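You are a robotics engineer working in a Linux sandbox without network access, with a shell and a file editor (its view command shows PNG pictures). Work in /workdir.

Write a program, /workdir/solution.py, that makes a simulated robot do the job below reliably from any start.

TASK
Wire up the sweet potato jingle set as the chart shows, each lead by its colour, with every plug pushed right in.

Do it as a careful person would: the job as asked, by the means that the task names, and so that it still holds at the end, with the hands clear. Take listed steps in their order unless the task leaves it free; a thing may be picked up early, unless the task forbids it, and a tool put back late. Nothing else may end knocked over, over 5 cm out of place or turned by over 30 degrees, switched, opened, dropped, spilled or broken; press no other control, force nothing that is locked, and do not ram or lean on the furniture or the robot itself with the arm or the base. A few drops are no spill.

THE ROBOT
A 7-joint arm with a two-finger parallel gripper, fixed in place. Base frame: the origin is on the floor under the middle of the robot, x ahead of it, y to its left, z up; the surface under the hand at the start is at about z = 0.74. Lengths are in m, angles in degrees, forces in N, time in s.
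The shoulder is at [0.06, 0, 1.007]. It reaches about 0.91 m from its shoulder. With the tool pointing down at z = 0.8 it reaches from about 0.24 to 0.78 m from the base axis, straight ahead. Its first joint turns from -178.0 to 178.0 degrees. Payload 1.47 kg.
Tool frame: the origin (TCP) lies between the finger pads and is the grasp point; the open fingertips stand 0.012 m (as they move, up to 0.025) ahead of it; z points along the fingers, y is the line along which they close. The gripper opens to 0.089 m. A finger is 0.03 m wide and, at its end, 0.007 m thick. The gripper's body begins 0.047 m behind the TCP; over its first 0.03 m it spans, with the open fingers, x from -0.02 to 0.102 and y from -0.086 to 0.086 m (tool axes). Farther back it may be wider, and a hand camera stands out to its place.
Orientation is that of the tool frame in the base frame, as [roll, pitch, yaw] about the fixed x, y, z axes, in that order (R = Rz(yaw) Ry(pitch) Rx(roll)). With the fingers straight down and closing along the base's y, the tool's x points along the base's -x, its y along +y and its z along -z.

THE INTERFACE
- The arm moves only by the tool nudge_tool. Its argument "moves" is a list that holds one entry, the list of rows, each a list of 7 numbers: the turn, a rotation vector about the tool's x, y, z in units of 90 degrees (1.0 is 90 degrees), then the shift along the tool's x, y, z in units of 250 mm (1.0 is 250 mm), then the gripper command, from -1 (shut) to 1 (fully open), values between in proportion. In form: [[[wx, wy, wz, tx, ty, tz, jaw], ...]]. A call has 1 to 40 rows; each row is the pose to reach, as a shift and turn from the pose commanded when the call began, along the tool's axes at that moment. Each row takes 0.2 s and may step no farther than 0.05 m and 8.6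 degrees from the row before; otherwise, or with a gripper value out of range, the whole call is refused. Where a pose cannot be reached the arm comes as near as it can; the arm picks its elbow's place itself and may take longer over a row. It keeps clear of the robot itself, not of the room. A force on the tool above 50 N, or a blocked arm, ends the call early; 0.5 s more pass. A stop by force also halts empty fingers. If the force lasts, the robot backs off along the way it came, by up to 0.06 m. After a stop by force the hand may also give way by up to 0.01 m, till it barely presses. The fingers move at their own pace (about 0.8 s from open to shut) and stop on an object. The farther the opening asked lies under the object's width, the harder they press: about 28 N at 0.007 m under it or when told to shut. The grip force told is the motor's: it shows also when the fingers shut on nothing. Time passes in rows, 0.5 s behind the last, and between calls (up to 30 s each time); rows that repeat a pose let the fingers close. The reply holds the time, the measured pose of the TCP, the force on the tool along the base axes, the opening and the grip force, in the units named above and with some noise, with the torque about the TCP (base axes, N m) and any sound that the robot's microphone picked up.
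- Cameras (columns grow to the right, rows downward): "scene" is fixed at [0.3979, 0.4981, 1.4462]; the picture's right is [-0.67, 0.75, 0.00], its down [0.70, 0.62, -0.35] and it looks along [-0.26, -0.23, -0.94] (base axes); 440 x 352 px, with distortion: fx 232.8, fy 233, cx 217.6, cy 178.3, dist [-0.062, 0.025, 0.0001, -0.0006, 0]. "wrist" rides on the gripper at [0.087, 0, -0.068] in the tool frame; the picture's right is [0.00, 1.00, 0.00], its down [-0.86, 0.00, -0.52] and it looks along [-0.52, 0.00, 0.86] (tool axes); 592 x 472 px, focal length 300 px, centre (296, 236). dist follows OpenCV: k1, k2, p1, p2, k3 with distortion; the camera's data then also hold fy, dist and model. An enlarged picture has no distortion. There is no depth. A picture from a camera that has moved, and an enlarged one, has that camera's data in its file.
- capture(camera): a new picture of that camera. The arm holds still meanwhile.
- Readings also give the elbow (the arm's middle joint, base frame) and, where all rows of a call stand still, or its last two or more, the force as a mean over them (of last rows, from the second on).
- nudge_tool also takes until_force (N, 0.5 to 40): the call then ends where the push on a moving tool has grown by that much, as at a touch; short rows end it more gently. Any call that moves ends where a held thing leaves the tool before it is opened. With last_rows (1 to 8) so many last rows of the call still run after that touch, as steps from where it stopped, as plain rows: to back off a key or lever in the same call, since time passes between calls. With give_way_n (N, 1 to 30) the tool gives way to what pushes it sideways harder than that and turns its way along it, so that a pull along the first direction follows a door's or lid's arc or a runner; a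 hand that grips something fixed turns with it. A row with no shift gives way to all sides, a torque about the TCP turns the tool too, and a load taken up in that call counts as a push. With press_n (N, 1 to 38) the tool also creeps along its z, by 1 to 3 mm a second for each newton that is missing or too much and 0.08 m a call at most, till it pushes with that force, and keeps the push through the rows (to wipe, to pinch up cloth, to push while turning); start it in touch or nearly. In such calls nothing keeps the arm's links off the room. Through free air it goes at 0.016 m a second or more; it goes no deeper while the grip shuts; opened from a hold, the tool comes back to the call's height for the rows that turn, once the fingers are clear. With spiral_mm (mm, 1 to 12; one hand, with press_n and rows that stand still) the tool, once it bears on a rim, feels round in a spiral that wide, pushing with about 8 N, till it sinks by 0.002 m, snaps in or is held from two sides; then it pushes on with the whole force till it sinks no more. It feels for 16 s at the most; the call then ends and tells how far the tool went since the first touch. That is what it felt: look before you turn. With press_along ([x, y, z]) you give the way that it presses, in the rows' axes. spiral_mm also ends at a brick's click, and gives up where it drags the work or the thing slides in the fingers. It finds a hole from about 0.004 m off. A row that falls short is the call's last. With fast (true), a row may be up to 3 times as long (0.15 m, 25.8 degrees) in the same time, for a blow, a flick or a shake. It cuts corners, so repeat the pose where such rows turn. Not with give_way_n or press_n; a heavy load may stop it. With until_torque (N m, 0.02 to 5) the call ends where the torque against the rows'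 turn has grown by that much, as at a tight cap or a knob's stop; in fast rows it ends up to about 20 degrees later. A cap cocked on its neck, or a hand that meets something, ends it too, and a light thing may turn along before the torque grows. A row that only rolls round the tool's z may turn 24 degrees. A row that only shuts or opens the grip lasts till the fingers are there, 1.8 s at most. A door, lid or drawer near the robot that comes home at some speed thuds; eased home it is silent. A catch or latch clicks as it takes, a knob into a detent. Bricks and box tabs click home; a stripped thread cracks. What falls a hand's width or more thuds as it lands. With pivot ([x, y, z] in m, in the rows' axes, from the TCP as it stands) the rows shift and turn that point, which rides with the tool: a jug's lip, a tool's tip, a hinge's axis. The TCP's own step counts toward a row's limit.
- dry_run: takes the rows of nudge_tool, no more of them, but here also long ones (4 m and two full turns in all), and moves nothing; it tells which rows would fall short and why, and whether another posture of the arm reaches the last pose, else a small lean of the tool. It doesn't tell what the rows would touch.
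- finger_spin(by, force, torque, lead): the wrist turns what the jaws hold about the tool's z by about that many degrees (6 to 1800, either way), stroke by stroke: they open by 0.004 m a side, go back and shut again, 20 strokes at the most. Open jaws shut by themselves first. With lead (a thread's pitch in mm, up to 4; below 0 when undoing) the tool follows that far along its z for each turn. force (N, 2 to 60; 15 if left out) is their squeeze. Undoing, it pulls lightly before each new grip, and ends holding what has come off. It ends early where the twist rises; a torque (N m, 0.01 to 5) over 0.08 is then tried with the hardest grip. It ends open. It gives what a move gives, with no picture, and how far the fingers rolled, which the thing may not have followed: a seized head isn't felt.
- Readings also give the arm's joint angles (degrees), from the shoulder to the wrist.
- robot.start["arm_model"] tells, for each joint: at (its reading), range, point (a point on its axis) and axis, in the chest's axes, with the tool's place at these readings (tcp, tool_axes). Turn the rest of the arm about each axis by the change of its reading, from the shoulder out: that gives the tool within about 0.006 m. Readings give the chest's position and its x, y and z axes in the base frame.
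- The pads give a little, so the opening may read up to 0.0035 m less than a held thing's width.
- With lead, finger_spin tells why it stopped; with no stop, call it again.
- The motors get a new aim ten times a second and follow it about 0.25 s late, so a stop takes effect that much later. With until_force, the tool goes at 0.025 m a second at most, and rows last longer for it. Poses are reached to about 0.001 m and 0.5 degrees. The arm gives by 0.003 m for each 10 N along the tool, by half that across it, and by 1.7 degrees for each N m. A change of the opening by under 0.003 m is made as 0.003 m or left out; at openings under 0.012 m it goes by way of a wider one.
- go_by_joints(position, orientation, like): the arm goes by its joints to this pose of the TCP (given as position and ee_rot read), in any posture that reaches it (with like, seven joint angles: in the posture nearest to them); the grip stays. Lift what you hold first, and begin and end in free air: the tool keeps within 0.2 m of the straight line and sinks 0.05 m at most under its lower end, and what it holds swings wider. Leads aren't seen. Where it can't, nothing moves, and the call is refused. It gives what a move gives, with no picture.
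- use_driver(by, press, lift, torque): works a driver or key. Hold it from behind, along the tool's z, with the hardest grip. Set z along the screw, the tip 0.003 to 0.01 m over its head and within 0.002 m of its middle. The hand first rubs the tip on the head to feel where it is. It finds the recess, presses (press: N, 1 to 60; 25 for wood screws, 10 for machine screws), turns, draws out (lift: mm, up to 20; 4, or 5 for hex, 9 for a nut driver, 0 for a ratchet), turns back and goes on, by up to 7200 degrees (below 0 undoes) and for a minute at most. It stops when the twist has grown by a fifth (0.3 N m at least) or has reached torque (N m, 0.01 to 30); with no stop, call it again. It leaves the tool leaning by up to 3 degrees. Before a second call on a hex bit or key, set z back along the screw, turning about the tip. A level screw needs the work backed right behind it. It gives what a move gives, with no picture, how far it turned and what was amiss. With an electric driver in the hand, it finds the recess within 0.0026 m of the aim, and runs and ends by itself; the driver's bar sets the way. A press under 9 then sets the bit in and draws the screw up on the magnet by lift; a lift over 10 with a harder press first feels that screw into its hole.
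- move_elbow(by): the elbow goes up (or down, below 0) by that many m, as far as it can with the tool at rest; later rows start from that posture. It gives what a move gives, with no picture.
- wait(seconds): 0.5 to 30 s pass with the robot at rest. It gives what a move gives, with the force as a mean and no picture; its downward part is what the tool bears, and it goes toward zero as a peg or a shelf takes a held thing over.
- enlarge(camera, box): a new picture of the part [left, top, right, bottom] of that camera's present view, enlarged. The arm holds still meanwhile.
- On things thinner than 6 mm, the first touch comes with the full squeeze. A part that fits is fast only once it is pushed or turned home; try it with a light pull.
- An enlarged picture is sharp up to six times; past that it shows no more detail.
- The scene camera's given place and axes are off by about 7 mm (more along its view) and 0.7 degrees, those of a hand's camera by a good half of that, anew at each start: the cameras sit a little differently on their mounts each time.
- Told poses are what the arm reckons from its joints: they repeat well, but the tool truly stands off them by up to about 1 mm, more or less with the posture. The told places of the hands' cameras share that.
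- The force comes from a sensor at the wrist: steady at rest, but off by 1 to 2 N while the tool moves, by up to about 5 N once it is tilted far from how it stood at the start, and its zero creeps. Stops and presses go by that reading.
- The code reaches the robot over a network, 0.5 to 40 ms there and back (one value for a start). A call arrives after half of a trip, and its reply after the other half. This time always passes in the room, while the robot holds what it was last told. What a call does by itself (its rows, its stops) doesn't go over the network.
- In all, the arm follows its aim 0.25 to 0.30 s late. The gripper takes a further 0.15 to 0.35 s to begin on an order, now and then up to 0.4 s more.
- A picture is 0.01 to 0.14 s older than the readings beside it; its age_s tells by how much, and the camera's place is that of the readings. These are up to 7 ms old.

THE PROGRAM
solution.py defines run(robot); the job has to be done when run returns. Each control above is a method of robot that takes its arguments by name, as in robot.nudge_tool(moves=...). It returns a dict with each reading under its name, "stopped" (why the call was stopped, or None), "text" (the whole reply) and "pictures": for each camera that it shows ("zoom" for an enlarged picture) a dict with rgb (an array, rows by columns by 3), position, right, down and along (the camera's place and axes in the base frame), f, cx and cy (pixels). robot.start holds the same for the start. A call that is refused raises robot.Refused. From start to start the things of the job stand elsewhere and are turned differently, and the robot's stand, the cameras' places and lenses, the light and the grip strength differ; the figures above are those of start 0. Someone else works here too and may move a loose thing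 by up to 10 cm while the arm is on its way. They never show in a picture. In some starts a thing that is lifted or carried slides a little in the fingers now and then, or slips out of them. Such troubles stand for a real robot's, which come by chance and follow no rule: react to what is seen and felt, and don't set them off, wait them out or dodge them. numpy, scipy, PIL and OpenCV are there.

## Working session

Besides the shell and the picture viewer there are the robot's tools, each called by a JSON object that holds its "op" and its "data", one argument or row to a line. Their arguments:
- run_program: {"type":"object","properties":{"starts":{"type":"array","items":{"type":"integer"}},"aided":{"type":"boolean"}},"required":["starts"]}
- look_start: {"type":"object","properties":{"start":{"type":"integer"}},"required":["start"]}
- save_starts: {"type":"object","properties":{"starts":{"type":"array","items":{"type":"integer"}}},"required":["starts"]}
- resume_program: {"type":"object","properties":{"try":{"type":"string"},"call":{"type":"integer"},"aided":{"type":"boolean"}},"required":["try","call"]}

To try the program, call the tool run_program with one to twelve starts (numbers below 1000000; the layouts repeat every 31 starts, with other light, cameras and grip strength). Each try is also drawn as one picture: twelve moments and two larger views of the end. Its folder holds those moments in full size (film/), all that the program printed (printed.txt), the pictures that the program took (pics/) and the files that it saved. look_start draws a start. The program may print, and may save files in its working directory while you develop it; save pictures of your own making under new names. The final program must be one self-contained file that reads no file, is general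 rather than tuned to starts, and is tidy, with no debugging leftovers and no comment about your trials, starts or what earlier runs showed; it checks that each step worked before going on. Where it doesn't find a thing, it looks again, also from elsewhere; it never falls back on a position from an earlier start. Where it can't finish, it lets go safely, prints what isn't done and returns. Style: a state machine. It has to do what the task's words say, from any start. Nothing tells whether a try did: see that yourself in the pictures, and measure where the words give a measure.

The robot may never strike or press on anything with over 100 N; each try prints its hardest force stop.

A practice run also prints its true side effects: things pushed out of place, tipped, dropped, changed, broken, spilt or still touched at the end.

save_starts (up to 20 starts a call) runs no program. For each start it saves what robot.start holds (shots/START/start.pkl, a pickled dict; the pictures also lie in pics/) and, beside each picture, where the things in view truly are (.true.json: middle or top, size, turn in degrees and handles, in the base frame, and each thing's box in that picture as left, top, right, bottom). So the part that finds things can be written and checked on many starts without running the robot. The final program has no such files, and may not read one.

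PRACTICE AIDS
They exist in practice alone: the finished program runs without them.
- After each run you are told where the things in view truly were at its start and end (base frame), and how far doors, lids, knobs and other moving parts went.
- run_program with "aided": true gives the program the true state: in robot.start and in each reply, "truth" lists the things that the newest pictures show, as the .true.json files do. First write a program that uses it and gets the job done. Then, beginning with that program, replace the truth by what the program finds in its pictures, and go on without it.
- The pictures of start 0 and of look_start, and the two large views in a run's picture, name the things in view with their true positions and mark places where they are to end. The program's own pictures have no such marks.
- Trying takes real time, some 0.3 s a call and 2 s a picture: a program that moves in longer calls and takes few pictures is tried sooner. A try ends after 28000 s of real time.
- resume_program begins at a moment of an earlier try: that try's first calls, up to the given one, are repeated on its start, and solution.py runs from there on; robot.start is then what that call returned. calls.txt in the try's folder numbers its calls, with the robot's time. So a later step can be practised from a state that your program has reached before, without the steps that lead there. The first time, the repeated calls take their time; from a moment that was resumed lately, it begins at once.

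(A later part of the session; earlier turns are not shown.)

```bash
cd /workdir && head -c 29000 src/70_job.py
```

```text
# ---------------------------------------------------------------- the job

class Job:
    """The state machine. Each state is a method that returns the next state, or None at the end."""

    def __init__(self, robot):
        self.hand = Hand(robot)
        self.middle = way(heading_of(self.hand.position)) * 0.47
        self.units, self.leads, self.awkward_places = {}, [], []
        self.table = self.lead = self.socket = self.plug = self.held = self.stance = None
        self.above, self.idle_force, self.taken_anew = 0.0, np.zeros(3), False

    @property
    def sockets(self):
        return [socket for lead in self.leads for socket in lead.sockets]

    # -- getting about

    def before_units(self, position, distance, z):
        """The place at height z that is nearest to position and at least that far before the units."""
        player = self.units["player"]
        return at_height(position - way(player.heading) * max(0.0, player.local(position)[0] + distance), z)

    def travel(self, position, angles):
        """Takes the empty hand to a pose, over whatever stands in the way."""
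        hand = self.hand
        height = max(position[2], TABLE_Z + 0.13)
        while self.units and height < TABLE_Z + 0.3 and 0.02 > min(
                clearance(self.units, at_height(place, height), turned)
                for place, turned in zip(np.linspace(hand.position, position, 20), np.linspace(hand.angles, angles, 20))):
            height += 0.02
        if height > hand.position[2] + 0.01 and hand.position[2] < TABLE_Z + 0.25:
            hand.move(at_height(hand.position, min(height, TABLE_Z + 0.25)))
        over = at_height(position, height if position[2] < TABLE_Z + 0.25 else position[2])
        if not hand.move(over, angles, hold=1) or abs(hand.joints[2]) > 35:
            hand.straighten(at_height(position, max(over[2], HIGH_Z)), angles)
        return np.linalg.norm(hand.position - position) < 0.003 or hand.move(position, angles, hold=1)

    # -- learning the scene

    def find_leads(self):
        hand, start = self.hand, heading_of(self.middle)
        hand.move(at_height(hand.position, TABLE_Z + 0.38))
        for swing in (0, 50, -50, 100, -100):
            bearing = start + swing
            for _ in range(4):
                self.travel(*camera_pose(at_height(way(bearing) * 0.45, TABLE_Z), bearing + 180, 83, 0.5))
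                gain = wood_gain(hand.look().rgb / hand.gain)
                if gain is None:
                    break
                hand.gain = gain
                middle = middle_of_leads(hand.look(), Plan(way(bearing) * 0.47, 0.45, 0.002))
                if middle is None:
                    break
                self.middle = middle
                note("middle", self.middle)  #dev
                if abs(wrap(heading_of(self.middle) - bearing)) < 10:
                    return self.calibrate
                bearing = heading_of(self.middle)
        return self.finish

    def calibrate(self):
        hand, bearing = self.hand, heading_of(self.middle)
        for shift, turn in ((8, 270), (-8, 90), (20, 270), (-20, 90)):
            hand.opening = FULL_OPENING
            self.travel(at_height(frame(shift) @ self.middle * 0.95, TABLE_Z + 0.1), (bearing + turn, -10, 0))
            shots = [(hand.look((86, 136, 506, 472)), hand.width)]
            hand.set_opening(0.014)
            shots.append((hand.look((206, 230, 386, 374)), hand.width))
            mount = fit_mount(shots)
            note("mount", mount)  #dev
            if mount is not None:
                hand.mount, hand.opening = mount, FULL_OPENING
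                return self.survey
        return self.finish

    def survey(self):
        bearing, views = heading_of(self.middle), []
        for spots in (((-3, -30), (8, -10), (28, 5)), ((40, 20), (-15, -40)), ((20, -20), (-25, -45))):
            for place, heading in spots:
                self.travel(at_height(way(bearing + place) * 0.43, TABLE_Z + 0.29), (bearing + 360 + heading, 24, 0))
                views.append(self.hand.look())
                keep("u", views[-1])  #dev
            units = find_units(views, bearing)
            if len(units) == len(jingle_set()):
                self.units = units
                row = units["battery"].face + units["sensor"].face - units["speaker"].face - units["lantern"].face
                for unit in units.values():
                    unit.heading = heading_of(row) - 90.0
                if all(self.measure(units[unit.name]) for unit in jingle_set()):
                    return self.study_chart
        return self.finish

    def measure(self, unit):
        """Looks for the unit's sockets, first in line with the others; tells whether they showed."""
        alone, heading = unit.face, unit.heading
        in_row = alone + way(heading) * np.median([unit.local(other.face)[0] for other in self.units.values()])
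        for face, turn, dip, reach in ((in_row, 0, 35, 0.022), (in_row, -15, 30, 0.03), (alone, 15, 45, 0.03)):
            unit.face, unit.heading = face, heading
            self.travel(*camera_pose(face, heading + turn, dip, 0.25))
            found = refine_unit(self.hand.look_at(face, unit.width + 0.08), unit, min(reach, 0.09 / len(unit.rings)))
            keep(unit.name, face=face, heading=heading, mount=self.hand.mount, gain=self.hand.gain); note(unit.name, found, unit.face, round(unit.heading, 1))  #dev
            if found:
                return True
        return False

    def study_chart(self):
        player = self.units["player"]
        chart = player.face + way(player.heading) * 0.21 + UP * 0.07
        for turn, dip in ((0, 32), (-10, 40), (10, 25), (20, 35)):
            self.travel(*camera_pose(chart, player.heading + turn, dip, 0.42))
            colours = read_chart(self.hand.look_at(chart, 0.4), player)
            keep("chart", mount=self.hand.mount, gain=self.hand.gain); note("chart", colours)  #dev
            if colours:
                self.leads = [Lead(colour, [Socket(self.units[name], 0, colour), Socket(player, index, colour)])
                              for index, (name, colour) in enumerate(zip(CHART_ROWS, colours))]
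                return self.choose
        return self.finish

    # -- choosing and taking a plug

    def overlook(self):
        """Takes the open hand to where its camera sees the table from the units to the near edge."""
        hand, player = self.hand, self.units["player"]
        target = at_height(player.face - way(player.heading) * 0.3, TABLE_Z)
        dip = np.degrees(np.arccos(np.clip(0.46 - target @ way(player.heading), 0.07, 0.25) / 0.52))
        pose = camera_pose(target, player.heading + 180, dip, 0.52)
        if hand.position[2] < HIGH_Z:
            hand.move(self.before_units(hand.position, 0.15, HIGH_Z))
        hand.straighten(*pose)
        hand.opening = FULL_OPENING
        hand.move(*pose, hold=4)

    def is_awkward(self, place):
        """Whether taking hold has failed at that place."""
        return any(flat_distance(place, known) < 0.012 for known in self.awkward_places)

    def has_room(self, position, angles):
        seated = [finger_clearance(socket.plug(), position, angles) for socket in self.sockets if socket.filled]
        return within_reach(position, angles) and min([clearance(self.units, position, angles)] + seated) > 0.003

    def options(self, lead):
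        """Ways to go on with one lead: their cost, plug and first state."""
        yield 60 - 25 * lead.misses * len(lead.seated), None, self.unplug if lead.seated else self.tug
        plugs = self.table.loose_plugs(lead.colour, lead.seated)
        for plug in plugs:
            on_top, beside = self.table.crowding(plug)
            left = sum((plug.centre - other.centre) @ plug.axes[:, 1] for other in plugs)
            would_twist = left * (lead.outward @ way(self.units["player"].heading + 90)) < 0
            note("option", lead.colour, plug.centre, round(plug.heading), "s%.2f" % plug.score, on_top, beside, would_twist, self.has_room(*grip_pose(plug, lead.stance_for(plug)[1])))  #dev
            if not self.is_awkward(plug.centre) and self.has_room(*grip_pose(plug, lead.stance_for(plug)[1])):
                yield min(2 * on_top, 25) + min(beside / 10, 20) + 5 * would_twist, plug, self.inspect

    def rank(self, lead, options):
        """The cost of taking up a lead now: high where it would bury the plugs of another."""
        if lead.seated:
            return -200.0
        burial = 0.0
        for colour in set(options) - {lead.colour}:
            rooms = [min(flat_distance(plug.centre, point) for point in lead.course())
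                     for _, plug, _ in options[colour] if plug is not None]
            burial += np.interp(max(rooms, default=1.0), (0.02, 0.055), (20.0, 0.0))
        at_edge = self.table.leads[lead.colour][np.abs(self.table.depth - self.table.edge_depth) < 0.035].sum()
        note("rank", lead.colour, round(burial), round(at_edge))  #dev
        return burial - min(at_edge / 10, 15)

    def choose(self):
        leads, player = [lead for lead in self.leads if lead.is_open], self.units["player"]
        if not leads:
            return self.review
        self.overlook()
        views = [self.hand.look(box) for box in ((0, 20, 320, 276), (272, 20, 592, 276))]
        for view in views: keep("t", view, units={k: (u.face, u.heading) for k, u in self.units.items()})  #dev
        self.table = Table(views, Plan(player.face - way(player.heading) * 0.17, 0.48, 0.0015), self.units)
        options = {lead.colour: sorted(self.options(lead), key=lambda option: option[0]) for lead in leads}
        self.lead = min(leads, key=lambda lead: self.rank(lead, options) + options[lead.colour][0][0] + 2 * lead.tries)
        _, self.plug, state = options[self.lead.colour][0]
        self.socket, self.taken_anew = self.lead.empty[0], False
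        self.lead.tries += 1
        self.lead.misses += 1
        return state

    def inspect(self):
        hand, guess = self.hand, self.plug
        self.travel(*camera_pose(guess.centre, radial(guess.centre) + 180, 88, 0.3))
        view = hand.look_at(guess.centre, 0.16)
        keep("top_" + guess.colour, view)  #dev
        near = Table([view], Plan(guess.centre, 0.08, 0.001), self.units)
        plugs = near.loose_plugs(guess.colour, self.lead.seated)
        if not plugs:
            return self.leave
        plug, found = fit_lying(view, min(plugs, key=lambda plug: flat_distance(plug.centre, guess.centre)))
        on_top, beside = near.crowding(plug)
        report("top", plug, found, on_top, beside)  #dev
        if found < 0.55 or on_top > 5 or flat_distance(plug.centre, guess.centre) > 0.012:
            return self.leave
        self.plug, self.above = Plug(plug.colour, plug.centre, frame(plug.heading)), 0.005 if beside > 5 else 0.0015
        self.stance = self.lead.stance_for(self.plug)
        note("stance", self.socket.unit.name, self.stance)  #dev
        return self.grasp

    def grasp(self):
        hand = self.hand
        position, angles = grip_pose(self.plug, self.stance[1], self.above)
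        hand.opening = 2 * (BODY_HALF[1] + FINGER_ROOM)
        if not (self.has_room(position, angles) and self.travel(position + UP * 0.045, angles)):
            return self.leave
        view = hand.look_at(self.plug.centre, 0.09)
        keep("hov_" + self.plug.colour, view)  #dev
        plug, found = fit_lying(view, self.plug)
        report("hover", plug, found)  #dev
        width, plug.axes = plug.width, frame(self.plug.heading, angles_of(plug.axes)[1])
        position, angles = grip_pose(plug, self.stance[1], self.above)
        if (found < 0.6 or flat_distance(plug.centre, self.plug.centre) > 0.005 or abs(angles[0] - hand.angles[0]) > 30
                or not self.has_room(position, angles) or hand.settle(position, angles) + self.above > 0.008):
            return self.leave
        hand.set_opening(0.0)
        if not 2 * BODY_HALF[1] - 0.0013 < hand.width < width + 0.0013:
            return self.leave
        centre = plug.seen_from(hand.position, hand.axes).centre * [1, 0, 1]
        self.held = Plug(plug.colour, centre, usual_hold(self.stance[1]).axes)
        return self.lift

    def leave(self):
        """Leaves a plug that can't be taken as it lies."""
        self.awkward_places.append(self.plug.centre)
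        return self.let_go

    def let_go(self):
        """Opens a little and rises gently, giving in to any loop that hangs on the fingers."""
        hand, pull = self.hand, np.zeros(3)
        if hand.opening == 0.0:
            hand.set_opening(hand.width + 2 * FINGER_ROOM)
        for _ in range(8):
            if hand.position[2] > FREE_Z - 0.01:
                break
            hand.move(self.before_units(hand.position + pull, 0.1, FREE_Z), step=0.02, until_force=4)
            pull = np.clip(hand.force * 0.015, -0.05, 0.05)
        return self.choose

    # -- moving a lead

    def glide(self, position, angles=None):
        """Takes what is held to a pose; tells whether it got there without a snag or a slip."""
        return self.hand.move(position, angles, step=0.02, until_force=7) and self.hand.width > CABLE_RADIUS

    def lift(self):
        """Draws the pin from under whatever may lie across it, and lifts the plug."""
        hand = self.hand
        back = hand.position - way(hand.angles[0]) * 0.02 + UP * 0.005
        if self.has_room(back, hand.angles):
            self.glide(back)
        if not self.rise():
            return self.put_down
        return self.carry if self.lead.seated else self.hoist

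    def rise(self):
        position = self.hand.position
        return self.glide(position + UP * 0.02) and self.glide(self.before_units(position, 0.1, CARRY_Z))

    def hang(self, turn):
        """Raises the lead till it hangs free of the others, and turns the wrist that far from its stop."""
        player = self.units["player"]
        place = player.face - way(player.heading) * 0.15
        bearing = radial(place)
        return (self.glide(at_height(place, HANGING_Z - 0.2), (self.hand.heading_at(place), 0.0, 0.0))
                and self.glide(at_height(place, HANGING_Z), (bearing + turn, 30 * np.cos(np.radians(turn)), 0.0)))

    def hoist(self):
        """Hangs a lead from its first plug and sets the other one down in the open, within reach of the player."""
        hand, table, lead, mouth = self.hand, self.table, self.lead, self.socket.mouth
        if not self.hang(25 if self.stance[0] < radial(mouth) + 180 else 335):
            return self.lay_out
        peek(self, "turned")  #dev
        cost = np.maximum(np.abs(table.plan.distance(mouth) - 0.34) - 0.05, 0.0) + 0.1 * np.abs(table.depth - 0.18)
        cost += (table.plan.points - mouth) @ lead.outward > 0
        for place in lead.landings:
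            cost += np.maximum(0.06 - table.plan.distance(place), 0.0)
        spot = table.bare_spot(lead.colour, cost)
        lead.landings.append(spot)
        note("! spot", self.units["player"].local(spot))  #dev
        position, angles = self.lined_up(AIMING_GAP)
        end = self.before_units(position, 0.12, LYING_Z)
        rise = np.clip(TRAILING_REACH[lead.colour] - flat_distance(end, spot), 0.15, LEAD_SPAN - 0.05)
        over = at_height(spot + way(hand.angles[0]) * 0.04 - way(heading_of(end - spot)) * 0.05, HANGING_Z - 0.03)
        if self.glide(drawn_in(over, hand.angles)) and self.glide(drawn_in(end + UP * rise, angles), angles):
            peek(self, "laid")  #dev
            return self.carry
        return self.lay_out

    def carry(self):
        position, angles = self.lined_up(AIMING_GAP)
        over = position - self.socket.inward * 0.005 + UP * 0.025
        if all(self.glide(place, angles) for place in (self.before_units(position, 0.1, CARRY_Z), over, position)):
            if not self.lead.seated: peek(self, "there")  #dev
            return self.aim
        return self.put_down

    def lower_at(self, place):
        """Slackens the lead in hand, takes it to a place as far as it follows, and lowers it to the table."""
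        hand = self.hand
        if hand.width > CABLE_RADIUS:
            slack = self.before_units(hand.position, 0.1, min(hand.position[2], CARRY_Z))
            hand.move(slack, step=0.02, until_force=20)
            self.glide(at_height(place, CARRY_Z), (hand.heading_at(place), 0.0, 0.0))
            hand.move(at_height(hand.position, TABLE_Z + 0.005 + finger_drop(hand.angles)), step=0.004, until_force=8)
        return self.let_go

    def put_down(self):
        return self.lower_at(self.table.bare_spot(self.lead.colour, 0.2 * self.table.plan.distance(self.hand.position)))

    def lay_out(self):
        """Lowers a hanging lead aslant, so that its ends come to lie stretched out before the units."""
        hand, player = self.hand, self.units["player"]
        end = at_height(player.face - way(player.heading) * 0.16 + self.lead.outward * 0.3, CARRY_Z)
        if hand.width > CABLE_RADIUS and hand.position[2] > FREE_Z:
            hand.move(hand.position - UP * 0.08, step=0.02)
            self.glide(end, (hand.heading_at(end), 0.0, 0.0))
        return self.lower_at(hand.position)

    # -- freeing a lead

    def tug(self):
        """Takes a lead whose plugs can't be taken by its cable, to lay it on top of the others."""
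        hand, colour = self.hand, self.lead.colour
        grips = ((piece, grip_pose(side, lean, 0.0005)) for piece in self.table.pinch_places(colour)
                 if not self.is_awkward(piece.centre) for lean in (0, -15, 15) for side in (piece, piece.turned_round()))
        piece, pose = next(((piece, pose) for piece, pose in grips if self.has_room(*pose)), (None, None))
        if piece is None:
            self.awkward_places.clear()
            return self.choose
        position, angles = pose
        note("! tug", colour, self.units["player"].local(piece.centre), angles)  #dev
        self.awkward_places.append(piece.centre)
        hand.opening = 2 * (CABLE_RADIUS + FINGER_ROOM)
        if not self.travel(position + UP * 0.06, angles):
            return self.let_go
        view = hand.look_at(piece.centre, 0.09)
        keep("tug_" + colour, view)  #dev
        aside = cable_offset(view, piece)
        note("! aside", aside)  #dev
        if aside is None or not self.has_room(position + aside, angles) or hand.settle(position + aside, angles) > 0.012:
            return self.let_go
        hand.set_opening(0.0)
        if hand.width > CABLE_RADIUS and self.rise():
            self.hang(180)
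        return self.lay_out

    def take_seated(self, gap, farther_back):
        """Takes hold of the plug that stands that far out of the socket; tells whether that worked."""
        hand, socket = self.hand, self.socket
        self.stance = min(socket.stances, key=lambda stance: abs(stance[2] - socket.roll))
        hold = usual_hold(self.stance[1])
        self.held = Plug(socket.colour, hold.along(farther_back), hold.axes)
        position, angles = self.lined_up(gap)
        hand.opening = 2 * (BODY_HALF[1] + FINGER_ROOM)
        if not (self.travel(self.before_units(position, 0.1, FREE_Z), angles)
                and hand.move(position + UP * 0.04 - socket.inward * 0.01, angles, step=0.02)
                and hand.settle(position, angles) < 0.004):
            return False
        hand.heard_snap, self.idle_force = False, hand.force
        hand.set_opening(0.0)
        return 0.8 < hand.width / (2 * BODY_HALF[1]) < 1.5

    def unplug(self):
        """Pulls out the seated end of a lead whose other end can't be taken, to hang the lead anew."""
        self.socket = self.lead.seated[0]
        if not self.take_seated(0.0, 0.0):
            return self.let_go
        if not self.hand.move(*self.lined_up(AIMING_GAP), step=0.003, hold=1) or self.check_hold() is None:
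            self.hand.heard_snap = self.socket.snapped
            return self.release
        self.socket.filled = False
        self.socket = self.lead.empty[0]
        self.stance = self.socket.stances[0]
        return self.hoist if self.rise() else self.put_down

    # -- plugging in

    def lined_up(self, gap):
        heading, _, roll = self.stance
        return self.socket.pose(self.held, gap, roll, heading)

    def held_gap(self):
        return self.socket.gap(self.held.placed_at(self.hand.position, self.hand.axes))

    def check_hold(self):
        """Looks how the plug sits in the fingers; gives the view, or None where the plug sits badly."""
        hand = self.hand
        view = hand.look_at(self.held.placed_at(hand.position, hand.axes).along(0.012), 0.075)
        keep("held_" + self.held.colour, view, held=(self.held.centre, self.held.axes), mouth=self.socket.mouth)  #dev
        plug, found = fit_held(view, self.held.placed_at(view.tcp, view.tool_axes))
        report("held", plug, found)  #dev
        if found < 0.4 or hand.width < 0.01:
            return None
        self.held = plug.seen_from(view.tcp, view.tool_axes)
        return view

    def aim(self):
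        hand, socket = self.hand, self.socket
        hand.move(hold=1)
        view = self.check_hold()
        if view is None:
            return self.put_down
        mouth = find_ring(view, socket.mouth, socket.unit.heading, socket.unit.rings[socket.index], 0.004, 0.0064)
        note("! ring", np.round(find_ring.dbg, 1), None if mouth is None else ((mouth - socket.mouth) @ frame(socket.unit.heading) * 1e3).round(1))  #dev
        if mouth is not None:
            socket.mouth = mouth
        heading, lean, roll = self.stance
        for self.stance in [(heading, lean, roll + more) for more in (0, 5, -5, 10, -10)]:
            if self.has_room(*self.lined_up(0.007)):
                return self.enter
        return self.put_down

    def enter(self):
        """Brings the pin into the socket, feeling for it where the pin meets the face."""
        hand, socket, pin = self.hand, self.socket, PIN_LENGTH[self.socket.colour]
        hand.heard_snap, self.idle_force = False, hand.force
        if hand.move(*self.lined_up(pin + 0.003), step=0.004, hold=2, until_force=5):
            hand.move(*self.lined_up(0.0), step=0.002, until_force=5)
        self.trace("touch")  #dev
        if self.held_gap() > pin - 0.0025:
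            hand.move(hold=3, press_n=10, press_along=[*map(float, socket.inward @ hand.axes)], spiral_mm=5)
            self.trace("spiral")  #dev
            if self.held_gap() > pin - 0.0025:
                return self.withdraw
            tip = self.held.placed_at(hand.position, hand.axes).along(BODY_HALF[0] + pin) - socket.mouth
            self.held.centre -= (tip - socket.inward * (tip @ socket.inward)) @ hand.axes
        return self.push

    def trace(self, tag):  #dev
        plug = self.held.placed_at(self.hand.position, self.hand.axes); axes = frame(self.socket.unit.heading)  #dev
        note("!", tag, ((plug.along(BODY_HALF[0]) - self.socket.mouth) @ axes * 1e3).round(1), angles_of(axes.T @ plug.axes).round(0), ((self.hand.force - self.idle_force) @ axes).round(0), self.hand.heard_snap)  #dev
  #dev
    def pushing_force(self):
        return (self.idle_force - self.hand.force) @ self.socket.inward

    def push(self):
        """Pushes in short steps till the plug snaps home, giving way to what presses it aside."""
        hand = self.hand
        for _ in range(16):
            if hand.heard_snap or self.pushing_force() > HARDEST_PUSH or self.held_gap() < -0.005:
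                break
            aside = hand.force - self.idle_force + self.socket.inward * self.pushing_force()
            self.held.centre -= (aside - np.clip(aside, -2.0, 2.0)) @ hand.axes * 0.0001
            hand.move(*self.lined_up(self.held_gap() - 0.0025), hold=1)
        self.trace("pushed")  #dev
        for _ in range(6):
            if abs(self.pushing_force()) < 3.0:
                break
            hand.move(*self.lined_up(self.held_gap() + self.pushing_force() * 0.0003), hold=1)
        if hand.heard_snap or (not self.taken_anew and self.check_hold() is not None and self.held_gap() < 0.005):
            return self.release
        return self.withdraw

    def withdraw(self):
        self.hand.move(*self.lined_up(AIMING_GAP), step=0.005)
        return self.put_down

    def release(self):
        hand, socket = self.hand, self.socket
        hand.set_opening(2 * (BODY_HALF[1] + FINGER_ROOM))
        socket.roll, socket.snapped, self.lead.misses = self.stance[2], hand.heard_snap, 0
        hand.move(hand.position + UP * 0.04 - socket.inward * 0.01, step=0.015)
        return self.check_seat() or self.let_go

    def check_seat(self):
        """Looks whether the plug is home; gives the state that mends it where it is part way in."""
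        socket = self.socket
        view = self.hand.look_at(socket.plug().centre, 0.08)
        keep("seat_" + socket.colour, view, mouth=socket.mouth, heading=socket.unit.heading, roll=socket.roll)  #dev
        self.plug, found = fit_seated(view, socket.plug(0.001, socket.roll))
        report("seat", self.plug, found, "gap %.1f" % (socket.gap(self.plug) * 1e3))  #dev
        socket.filled = socket.snapped and found > 0.4 and socket.gap(self.plug) < 0.0035
        if found > 0.4 and not socket.filled and self.lead.is_open:
            return self.reseat
        return None

    def reseat(self):
        """Takes a plug that is part way in anew, a little farther back."""
        self.lead.tries += 1
        self.taken_anew = True
        return self.push if self.take_seated(self.socket.gap(self.plug), 0.003) else self.let_go

    # -- ending

    def review(self):
        """Looks at every plug again, as a later lead may have pulled at an earlier one."""
        row = self.units["player"]
        places = [(lead, socket) for lead in self.leads for socket in lead.sockets]
        for self.lead, self.socket in sorted(places, key=lambda place: row.local(place[1].mouth)[1]):
            self.travel(*camera_pose(self.socket.plug().centre, self.socket.unit.heading, 40, 0.2))
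            mend = self.check_seat()
            if self.lead.is_open:
                return mend or self.choose
        return self.finish

    def finish(self):
        if self.units:
            self.overlook()
        if not self.sockets:
            print("Not done: the set and its chart were not found, so no lead is plugged in.")
        for socket in self.sockets:
            if not socket.filled:
                print(f"Not done: the {socket.colour} lead is not pushed home in the {socket.unit.name}.")


def run(robot):
    state = Job(robot).find_leads
    while state is not None:
        note("==", state.__name__)  #dev
        state = state()
```

{"op": "run_program", "data": {
  "starts": [179,183,196,153,138,120,111,136,137,161,89,68]
}}

```text
start 179: the program ran to its end; ended at 834 s after 359 calls; force stops 0; side effects: none; picture: runs/032_start179/film.png
truly, at the start (base frame, m): red lead middle [0.021, 0.467, 0.743]; green lead middle [0.439, 0.218, 0.743]; green plug middle [0.333, 0.32, 0.747], turned 36.0 degrees; green plug middle [0.375, 0.351, 0.747], turned 36.0 degrees; blue lead middle [0.207, 0.54, 0.743]; yellow lead middle [0.392, 0.146, 0.743]; yellow plug middle [0.283, 0.241, 0.747], turned 39.0 degrees; yellow plug middle [0.323, 0.273, 0.747], turned 39.0 degrees
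truly, at the end (base frame, m): red lead middle [0.109, 0.542, 0.753]; red plug middle [0.291, 0.535, 0.774], turned -46.0 degrees; red plug middle [0.1, 0.728, 0.774], turned -44.0 degrees; green lead middle [0.156, 0.498, 0.775]; green plug middle [0.199, 0.631, 0.774], turned -45.0 degrees; green plug middle [0.328, 0.503, 0.774], turned 135.0 degrees; blue lead middle [0.346, 0.295, 0.757]; blue plug middle [0.49, 0.341, 0.774], turned -45.0 degrees; blue plug middle [0.362, 0.469, 0.774], turned -46.0 degrees; yellow lead middle [0.405, 0.247, 0.762]; yellow plug middle [0.394, 0.434, 0.774], turned 136.0 degrees; yellow plug middle [0.587, 0.241, 0.774], turned -46.0 degrees

start 183: the program ran to its end; ended at 909 s after 387 calls; force stops 0; side effects: none; picture: runs/032_start183/film.png
truly, at the start (base frame, m): red lead middle [0.017, 0.578, 0.743]; green lead middle [0.424, 0.236, 0.743]; green plug middle [0.351, 0.364, 0.747], turned 19.0 degrees; green plug middle [0.4, 0.381, 0.747], turned 19.0 degrees; blue lead middle [0.2, 0.605, 0.743]; blue plug middle [0.292, 0.49, 0.747], turned -131.0 degrees; blue plug middle [0.326, 0.529, 0.747], turned -131.0 degrees; yellow lead middle [0.29, 0.261, 0.743]; yellow plug middle [0.227, 0.39, 0.747], turned 16.0 degrees; yellow plug middle [0.277, 0.405, 0.747], turned 16.0 degrees
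truly, at the end (base frame, m): red lead middle [0.14, 0.582, 0.753]; red plug middle [0.327, 0.571, 0.774], turned -46.0 degrees; red plug middle [0.134, 0.763, 0.774], turned -44.0 degrees; green lead middle [0.185, 0.538, 0.754]; green plug middle [0.363, 0.538, 0.774], turned 135.0 degrees; green plug middle [0.235, 0.667, 0.774], turned 135.0 degrees; blue lead middle [0.369, 0.34, 0.77]; blue plug middle [0.525, 0.376, 0.774], turned -45.0 degrees; blue plug middle [0.396, 0.504, 0.774], turned 135.0 degrees; yellow lead middle [0.437, 0.286, 0.754]; yellow plug middle [0.429, 0.468, 0.774], turned -44.0 degrees; yellow plug middle [0.623, 0.276, 0.774], turned -45.0 degrees

start 196: the program ran to its end; ended at 53 s after 32 calls; force stops 0; side effects: none; picture: runs/032_start196/film.png
truly, at the start (base frame, m): red lead middle [0.151, 0.607, 0.744]; red plug middle [0.169, 0.464, 0.747], turned -163.0 degrees; red plug middle [0.218, 0.479, 0.747], turned -162.0 degrees; green lead middle [0.611, 0.242, 0.743]; green plug middle [0.478, 0.282, 0.747], turned 76.0 degrees; green plug middle [0.491, 0.332, 0.747], turned 76.0 degrees; blue lead middle [0.212, 0.484, 0.743]; blue plug middle [0.301, 0.365, 0.747], turned -133.0 degrees; blue plug middle [0.335, 0.405, 0.747], turned -132.0 degrees; yellow lead middle [0.49, 0.234, 0.743]; yellow plug middle [0.346, 0.243, 0.747], turned 76.0 degrees
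truly, at the end (base frame, m): red lead middle [0.151, 0.607, 0.744]; red plug middle [0.169, 0.464, 0.747], turned -163.0 degrees; red plug middle [0.218, 0.479, 0.747], turned -162.0 degrees; green lead middle [0.611, 0.242, 0.743]; green plug middle [0.478, 0.282, 0.747], turned 76.0 degrees; green plug middle [0.491, 0.332, 0.747], turned 76.0 degrees; blue lead middle [0.212, 0.484, 0.743]; blue plug middle [0.301, 0.365, 0.747], turned -133.0 degrees; blue plug middle [0.335, 0.405, 0.747], turned -132.0 degrees; yellow lead middle [0.49, 0.234, 0.743]; yellow plug middle [0.346, 0.243, 0.747], turned 76.0 degrees; yellow plug middle [0.358, 0.293, 0.747], turned 76.0 degrees
Not done: the set and its chart were not found, so no lead is plugged in.

start 153: the program ran to its end; ended at 958 s after 421 calls; force stops 0; side effects: none; picture: runs/032_start153/film.png
truly, at the start (base frame, m): red lead middle [0.053, 0.567, 0.745]; red plug middle [0.166, 0.384, 0.747], turned -150.0 degrees; red plug middle [0.147, 0.683, 0.747], turned -102.0 degrees; green lead middle [0.494, 0.223, 0.744]; green plug middle [0.377, 0.323, 0.747], turned 40.0 degrees; green plug middle [0.434, 0.351, 0.747], turned 42.0 degrees; blue lead middle [0.123, 0.523, 0.743]; blue plug middle [0.264, 0.495, 0.747], turned -104.0 degrees; blue plug middle [0.266, 0.51, 0.747], turned -105.0 degrees; yellow lead middle [0.396, 0.264, 0.743]; yellow plug middle [0.255, 0.29, 0.747], turned 70.0 degrees; yellow plug middle [0.271, 0.34, 0.747], turned 71.0 degrees
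truly, at the end (base frame, m): red lead middle [0.187, 0.473, 0.761]; red plug middle [0.17, 0.658, 0.774], turned -44.0 degrees; red plug middle [0.362, 0.465, 0.774], turned 54.0 degrees; green lead middle [0.239, 0.396, 0.764]; green plug middle [0.27, 0.56, 0.774], turned -45.0 degrees; green plug middle [0.399, 0.433, 0.774], turned -38.0 degrees; blue lead middle [0.429, 0.241, 0.761]; blue plug middle [0.432, 0.398, 0.774], turned -45.0 degrees; blue plug middle [0.561, 0.271, 0.774], turned -45.0 degrees; yellow lead middle [0.481, 0.177, 0.766]; yellow plug middle [0.465, 0.363, 0.774], turned 135.0 degrees; yellow plug middle [0.657, 0.169, 0.774], turned -45.0 degrees

start 138: the program ran to its end; ended at 820 s after 366 calls; force stops 0; side effects: none; picture: runs/032_start138/film.png
truly, at the start (base frame, m): red lead middle [0.038, 0.427, 0.742]; red plug middle [0.161, 0.35, 0.747], turned -112.0 degrees; red plug middle [0.18, 0.398, 0.747], turned -112.0 degrees; green lead middle [0.529, 0.268, 0.743]; green plug middle [0.402, 0.324, 0.747], turned 69.0 degrees; green plug middle [0.42, 0.373, 0.747], turned 69.0 degrees; blue lead middle [0.146, 0.647, 0.743]; blue plug middle [0.194, 0.517, 0.747], turned -163.0 degrees; blue plug middle [0.244, 0.533, 0.747], turned -163.0 degrees; yellow lead middle [0.412, 0.19, 0.743]; yellow plug middle [0.287, 0.263, 0.747], turned 49.0 degrees; yellow plug middle [0.321, 0.303, 0.747], turned 49.0 degrees
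truly, at the end (base frame, m): red lead middle [0.142, 0.508, 0.753]; red plug middle [0.327, 0.5, 0.774], turned -46.0 degrees; red plug middle [0.134, 0.692, 0.773], turned -44.0 degrees; green lead middle [0.188, 0.453, 0.764]; green plug middle [0.235, 0.595, 0.774], turned -45.0 degrees; green plug middle [0.363, 0.468, 0.774], turned 134.0 degrees; blue lead middle [0.383, 0.26, 0.772]; blue plug middle [0.525, 0.306, 0.774], turned -45.0 degrees; blue plug middle [0.397, 0.434, 0.774], turned 135.0 degrees; yellow lead middle [0.443, 0.219, 0.759]; yellow plug middle [0.623, 0.206, 0.774], turned -45.0 degrees; yellow plug middle [0.43, 0.399, 0.774], turned 132.0 degrees

start 120: the program ran to its end; ended at 960 s after 404 calls; force stops 0; side effects: none; picture: runs/032_start120/film.png
truly, at the start (base frame, m): red lead middle [0.135, 0.679, 0.743]; red plug middle [0.217, 0.559, 0.747], turned -135.0 degrees; red plug middle [0.254, 0.596, 0.747], turned -135.0 degrees; green lead middle [0.538, 0.346, 0.743]; green plug middle [0.422, 0.435, 0.747], turned 42.0 degrees; green plug middle [0.46, 0.47, 0.747], turned 42.0 degrees; blue lead middle [0.223, 0.593, 0.744]; blue plug middle [0.295, 0.466, 0.747], turned -140.0 degrees; blue plug middle [0.335, 0.499, 0.747], turned -140.0 degrees; yellow lead middle [0.412, 0.194, 0.742]; yellow plug middle [0.365, 0.331, 0.747], turned 9.0 degrees; yellow plug middle [0.417, 0.338, 0.747], turned 9.0 degrees
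truly, at the end (base frame, m): red lead middle [0.211, 0.582, 0.752]; red plug middle [0.398, 0.571, 0.774], turned -45.0 degrees; red plug middle [0.205, 0.764, 0.774], turned -44.0 degrees; green lead middle [0.271, 0.507, 0.767]; green plug middle [0.305, 0.666, 0.774], turned -45.0 degrees; green plug middle [0.434, 0.539, 0.774], turned 135.0 degrees; blue lead middle [0.474, 0.324, 0.766]; blue plug middle [0.595, 0.376, 0.774], turned -45.0 degrees; blue plug middle [0.468, 0.504, 0.774], turned 135.0 degrees; yellow lead middle [0.508, 0.286, 0.754]; yellow plug middle [0.5, 0.469, 0.774], turned -44.0 degrees; yellow plug middle [0.693, 0.276, 0.774], turned -45.0 degrees

start 111: the program ran to its end; ended at 960 s after 410 calls; force stops 0; side effects: none; picture: runs/032_start111/film.png
truly, at the start (base frame, m): red lead middle [0.049, 0.506, 0.743]; red plug middle [0.123, 0.381, 0.747], turned -139.0 degrees; red plug middle [0.162, 0.415, 0.747], turned -139.0 degrees; green lead middle [0.373, 0.377, 0.743]; green plug middle [0.247, 0.442, 0.747], turned 62.0 degrees; green plug middle [0.271, 0.487, 0.747], turned 62.0 degrees; blue lead middle [0.122, 0.667, 0.743]; blue plug middle [0.166, 0.536, 0.747], turned -165.0 degrees; blue plug middle [0.216, 0.549, 0.747], turned -165.0 degrees; yellow lead middle [0.314, 0.185, 0.743]; yellow plug middle [0.204, 0.278, 0.747], turned 39.0 degrees; yellow plug middle [0.244, 0.311, 0.747], turned 39.0 degrees; wiring chart middle [0.595, 0.628, 0.873], turned -51.0 degrees
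truly, at the end (base frame, m): red lead middle [0.071, 0.581, 0.758]; red plug middle [0.257, 0.571, 0.774], turned -45.0 degrees; red plug middle [0.064, 0.764, 0.774], turned -45.0 degrees; green lead middle [0.119, 0.525, 0.762]; green plug middle [0.165, 0.667, 0.774], turned -45.0 degrees; green plug middle [0.293, 0.539, 0.774], turned 135.0 degrees; blue lead middle [0.311, 0.331, 0.754]; blue plug middle [0.454, 0.376, 0.774], turned -45.0 degrees; blue plug middle [0.327, 0.505, 0.774], turned -45.0 degrees; yellow lead middle [0.374, 0.281, 0.764]; yellow plug middle [0.359, 0.469, 0.774], turned 136.0 degrees; yellow plug middle [0.552, 0.276, 0.774], turned -45.0 degrees

start 136: the program ran to its end; ended at 113 s after 57 calls; force stops 0; side effects: none; picture: runs/032_start136/film.png
truly, at the start (base frame, m): red lead middle [0.174, 0.672, 0.743]; red plug middle [0.231, 0.539, 0.747], turned -147.0 degrees; red plug middle [0.274, 0.568, 0.747], turned -147.0 degrees; green lead middle [0.491, 0.23, 0.743]; green plug middle [0.41, 0.353, 0.747], turned 23.0 degrees; green plug middle [0.458, 0.373, 0.747], turned 23.0 degrees; blue lead middle [0.208, 0.579, 0.743]; blue plug middle [0.279, 0.466, 0.747], turned -158.0 degrees; blue plug middle [0.327, 0.485, 0.747], turned -158.0 degrees; yellow lead middle [0.388, 0.25, 0.743]; yellow plug middle [0.3, 0.364, 0.747], turned 27.0 degrees; yellow plug middle [0.346, 0.388, 0.747], turned 27.0 degrees
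truly, at the end (base frame, m): red lead middle [0.174, 0.672, 0.743]; red plug middle [0.231, 0.539, 0.747], turned -147.0 degrees; red plug middle [0.274, 0.568, 0.747], turned -147.0 degrees; green lead middle [0.491, 0.23, 0.743]; green plug middle [0.41, 0.353, 0.747], turned 23.0 degrees; green plug middle [0.458, 0.373, 0.747], turned 23.0 degrees; blue lead middle [0.208, 0.579, 0.743]; blue plug middle [0.279, 0.466, 0.747], turned -158.0 degrees; blue plug middle [0.327, 0.485, 0.747], turned -158.0 degrees; yellow lead middle [0.388, 0.25, 0.743]; yellow plug middle [0.3, 0.364, 0.747], turned 27.0 degrees; yellow plug middle [0.346, 0.388, 0.747], turned 27.0 degrees
Not done: the set and its chart were not found, so no lead is plugged in.

start 137: the program ran to its end; ended at 1010 s after 418 calls; force stops 0; side effects: none; picture: runs/032_start137/film.png
truly, at the start (base frame, m): red lead middle [0.08, 0.491, 0.743]; red plug middle [0.208, 0.419, 0.747], turned -108.0 degrees; red plug middle [0.224, 0.477, 0.747], turned -108.0 degrees; green lead middle [0.513, 0.298, 0.743]; green plug middle [0.4, 0.393, 0.747], turned 40.0 degrees; green plug middle [0.44, 0.426, 0.747], turned 40.0 degrees; blue lead middle [0.193, 0.492, 0.743]; blue plug middle [0.292, 0.385, 0.747], turned -121.0 degrees; blue plug middle [0.325, 0.425, 0.747], turned -127.0 degrees; yellow lead middle [0.522, 0.082, 0.743]; yellow plug middle [0.423, 0.187, 0.747], turned 33.0 degrees; yellow plug middle [0.467, 0.215, 0.747], turned 33.0 degrees
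truly, at the end (base frame, m): red lead middle [0.213, 0.508, 0.753]; red plug middle [0.397, 0.5, 0.773], turned -46.0 degrees; red plug middle [0.205, 0.692, 0.773], turned -44.0 degrees; green lead middle [0.263, 0.447, 0.767]; green plug middle [0.306, 0.596, 0.774], turned -45.0 degrees; green plug middle [0.433, 0.467, 0.774], turned 135.0 degrees; blue lead middle [0.448, 0.262, 0.76]; blue plug middle [0.595, 0.306, 0.774], turned -45.0 degrees; blue plug middle [0.468, 0.434, 0.774], turned -46.0 degrees; yellow lead middle [0.51, 0.213, 0.753]; yellow plug middle [0.501, 0.398, 0.774], turned -44.0 degrees; yellow plug middle [0.693, 0.205, 0.773], turned -46.0 degrees

start 161: the program ran to its end; ended at 981 s after 390 calls; force stops 0; side effects: none; picture: runs/032_start161/film.png
truly, at the start (base frame, m): red lead middle [0.109, 0.475, 0.741]; red plug middle [0.229, 0.393, 0.747], turned -114.0 degrees; red plug middle [0.25, 0.441, 0.747], turned -114.0 degrees; green lead middle [0.498, 0.341, 0.743]; green plug middle [0.378, 0.425, 0.747], turned 45.0 degrees; green plug middle [0.415, 0.462, 0.747], turned 45.0 degrees; blue lead middle [0.286, 0.658, 0.743]; blue plug middle [0.334, 0.533, 0.747], turned -167.0 degrees; blue plug middle [0.385, 0.545, 0.747], turned -167.0 degrees; yellow lead middle [0.439, 0.167, 0.743]; yellow plug middle [0.337, 0.27, 0.747], turned 35.0 degrees; yellow plug middle [0.38, 0.299, 0.747], turned 35.0 degrees
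truly, at the end (base frame, m): red lead middle [0.24, 0.565, 0.771]; red plug middle [0.398, 0.571, 0.775], turned -45.0 degrees; red plug middle [0.205, 0.763, 0.774], turned -43.0 degrees; green lead middle [0.268, 0.509, 0.757]; green plug middle [0.306, 0.667, 0.774], turned -45.0 degrees; green plug middle [0.433, 0.538, 0.774], turned -45.0 degrees; blue lead middle [0.433, 0.352, 0.753]; blue plug middle [0.467, 0.504, 0.774], turned 135.0 degrees; blue plug middle [0.595, 0.376, 0.774], turned -45.0 degrees; yellow lead middle [0.509, 0.285, 0.752]; yellow plug middle [0.5, 0.469, 0.774], turned -44.0 degrees; yellow plug middle [0.693, 0.276, 0.774], turned -46.0 degrees

start 89: the program ran to its end; ended at 975 s after 409 calls; force stops 0; side effects: none; picture: runs/032_start89/film.png
truly, at the start (base frame, m): red lead middle [0.135, 0.679, 0.743]; red plug middle [0.217, 0.559, 0.747], turned -135.0 degrees; red plug middle [0.254, 0.596, 0.747], turned -135.0 degrees; green lead middle [0.538, 0.346, 0.743]; green plug middle [0.422, 0.435, 0.747], turned 42.0 degrees; green plug middle [0.46, 0.47, 0.747], turned 42.0 degrees; blue lead middle [0.223, 0.593, 0.744]; blue plug middle [0.295, 0.466, 0.747], turned -140.0 degrees; blue plug middle [0.335, 0.499, 0.747], turned -140.0 degrees; yellow lead middle [0.412, 0.194, 0.742]; yellow plug middle [0.365, 0.331, 0.747], turned 9.0 degrees; yellow plug middle [0.417, 0.338, 0.747], turned 9.0 degrees
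truly, at the end (base frame, m): red lead middle [0.207, 0.589, 0.751]; red plug middle [0.398, 0.57, 0.774], turned -45.0 degrees; red plug middle [0.205, 0.764, 0.774], turned -45.0 degrees; green lead middle [0.269, 0.509, 0.755]; green plug middle [0.306, 0.667, 0.774], turned -45.0 degrees; green plug middle [0.434, 0.538, 0.774], turned -45.0 degrees; blue lead middle [0.443, 0.338, 0.752]; blue plug middle [0.596, 0.377, 0.774], turned -45.0 degrees; blue plug middle [0.468, 0.505, 0.773], turned -45.0 degrees; yellow lead middle [0.515, 0.282, 0.765]; yellow plug middle [0.5, 0.469, 0.774], turned 136.0 degrees; yellow plug middle [0.693, 0.276, 0.774], turned -46.0 degrees

start 68: the program ran to its end; ended at 1319 s after 528 calls; force stops 0; side effects: none; picture: runs/032_start68/film.png
truly, at the start (base frame, m): red lead middle [0.109, 0.475, 0.741]; red plug middle [0.229, 0.393, 0.747], turned -114.0 degrees; red plug middle [0.25, 0.441, 0.747], turned -114.0 degrees; green lead middle [0.498, 0.341, 0.743]; green plug middle [0.378, 0.425, 0.747], turned 45.0 degrees; green plug middle [0.415, 0.462, 0.747], turned 45.0 degrees; blue lead middle [0.286, 0.658, 0.743]; blue plug middle [0.334, 0.533, 0.747], turned -167.0 degrees; blue plug middle [0.385, 0.545, 0.747], turned -167.0 degrees; yellow lead middle [0.439, 0.167, 0.743]; yellow plug middle [0.337, 0.27, 0.747], turned 35.0 degrees; yellow plug middle [0.38, 0.299, 0.747], turned 35.0 degrees
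truly, at the end (base frame, m): red lead middle [0.247, 0.569, 0.768]; red plug middle [0.398, 0.571, 0.775], turned -46.0 degrees; red plug middle [0.205, 0.763, 0.774], turned -43.0 degrees; green lead middle [0.266, 0.52, 0.773]; green plug middle [0.306, 0.666, 0.774], turned -45.0 degrees; green plug middle [0.433, 0.538, 0.774], turned 134.0 degrees; blue lead middle [0.488, 0.386, 0.752]; blue plug middle [0.468, 0.504, 0.774], turned -45.0 degrees; blue plug middle [0.596, 0.377, 0.774], turned -45.0 degrees; yellow lead middle [0.512, 0.284, 0.751]; yellow plug middle [0.5, 0.469, 0.773], turned -44.0 degrees; yellow plug middle [0.693, 0.276, 0.774], turned -45.0 degrees
```

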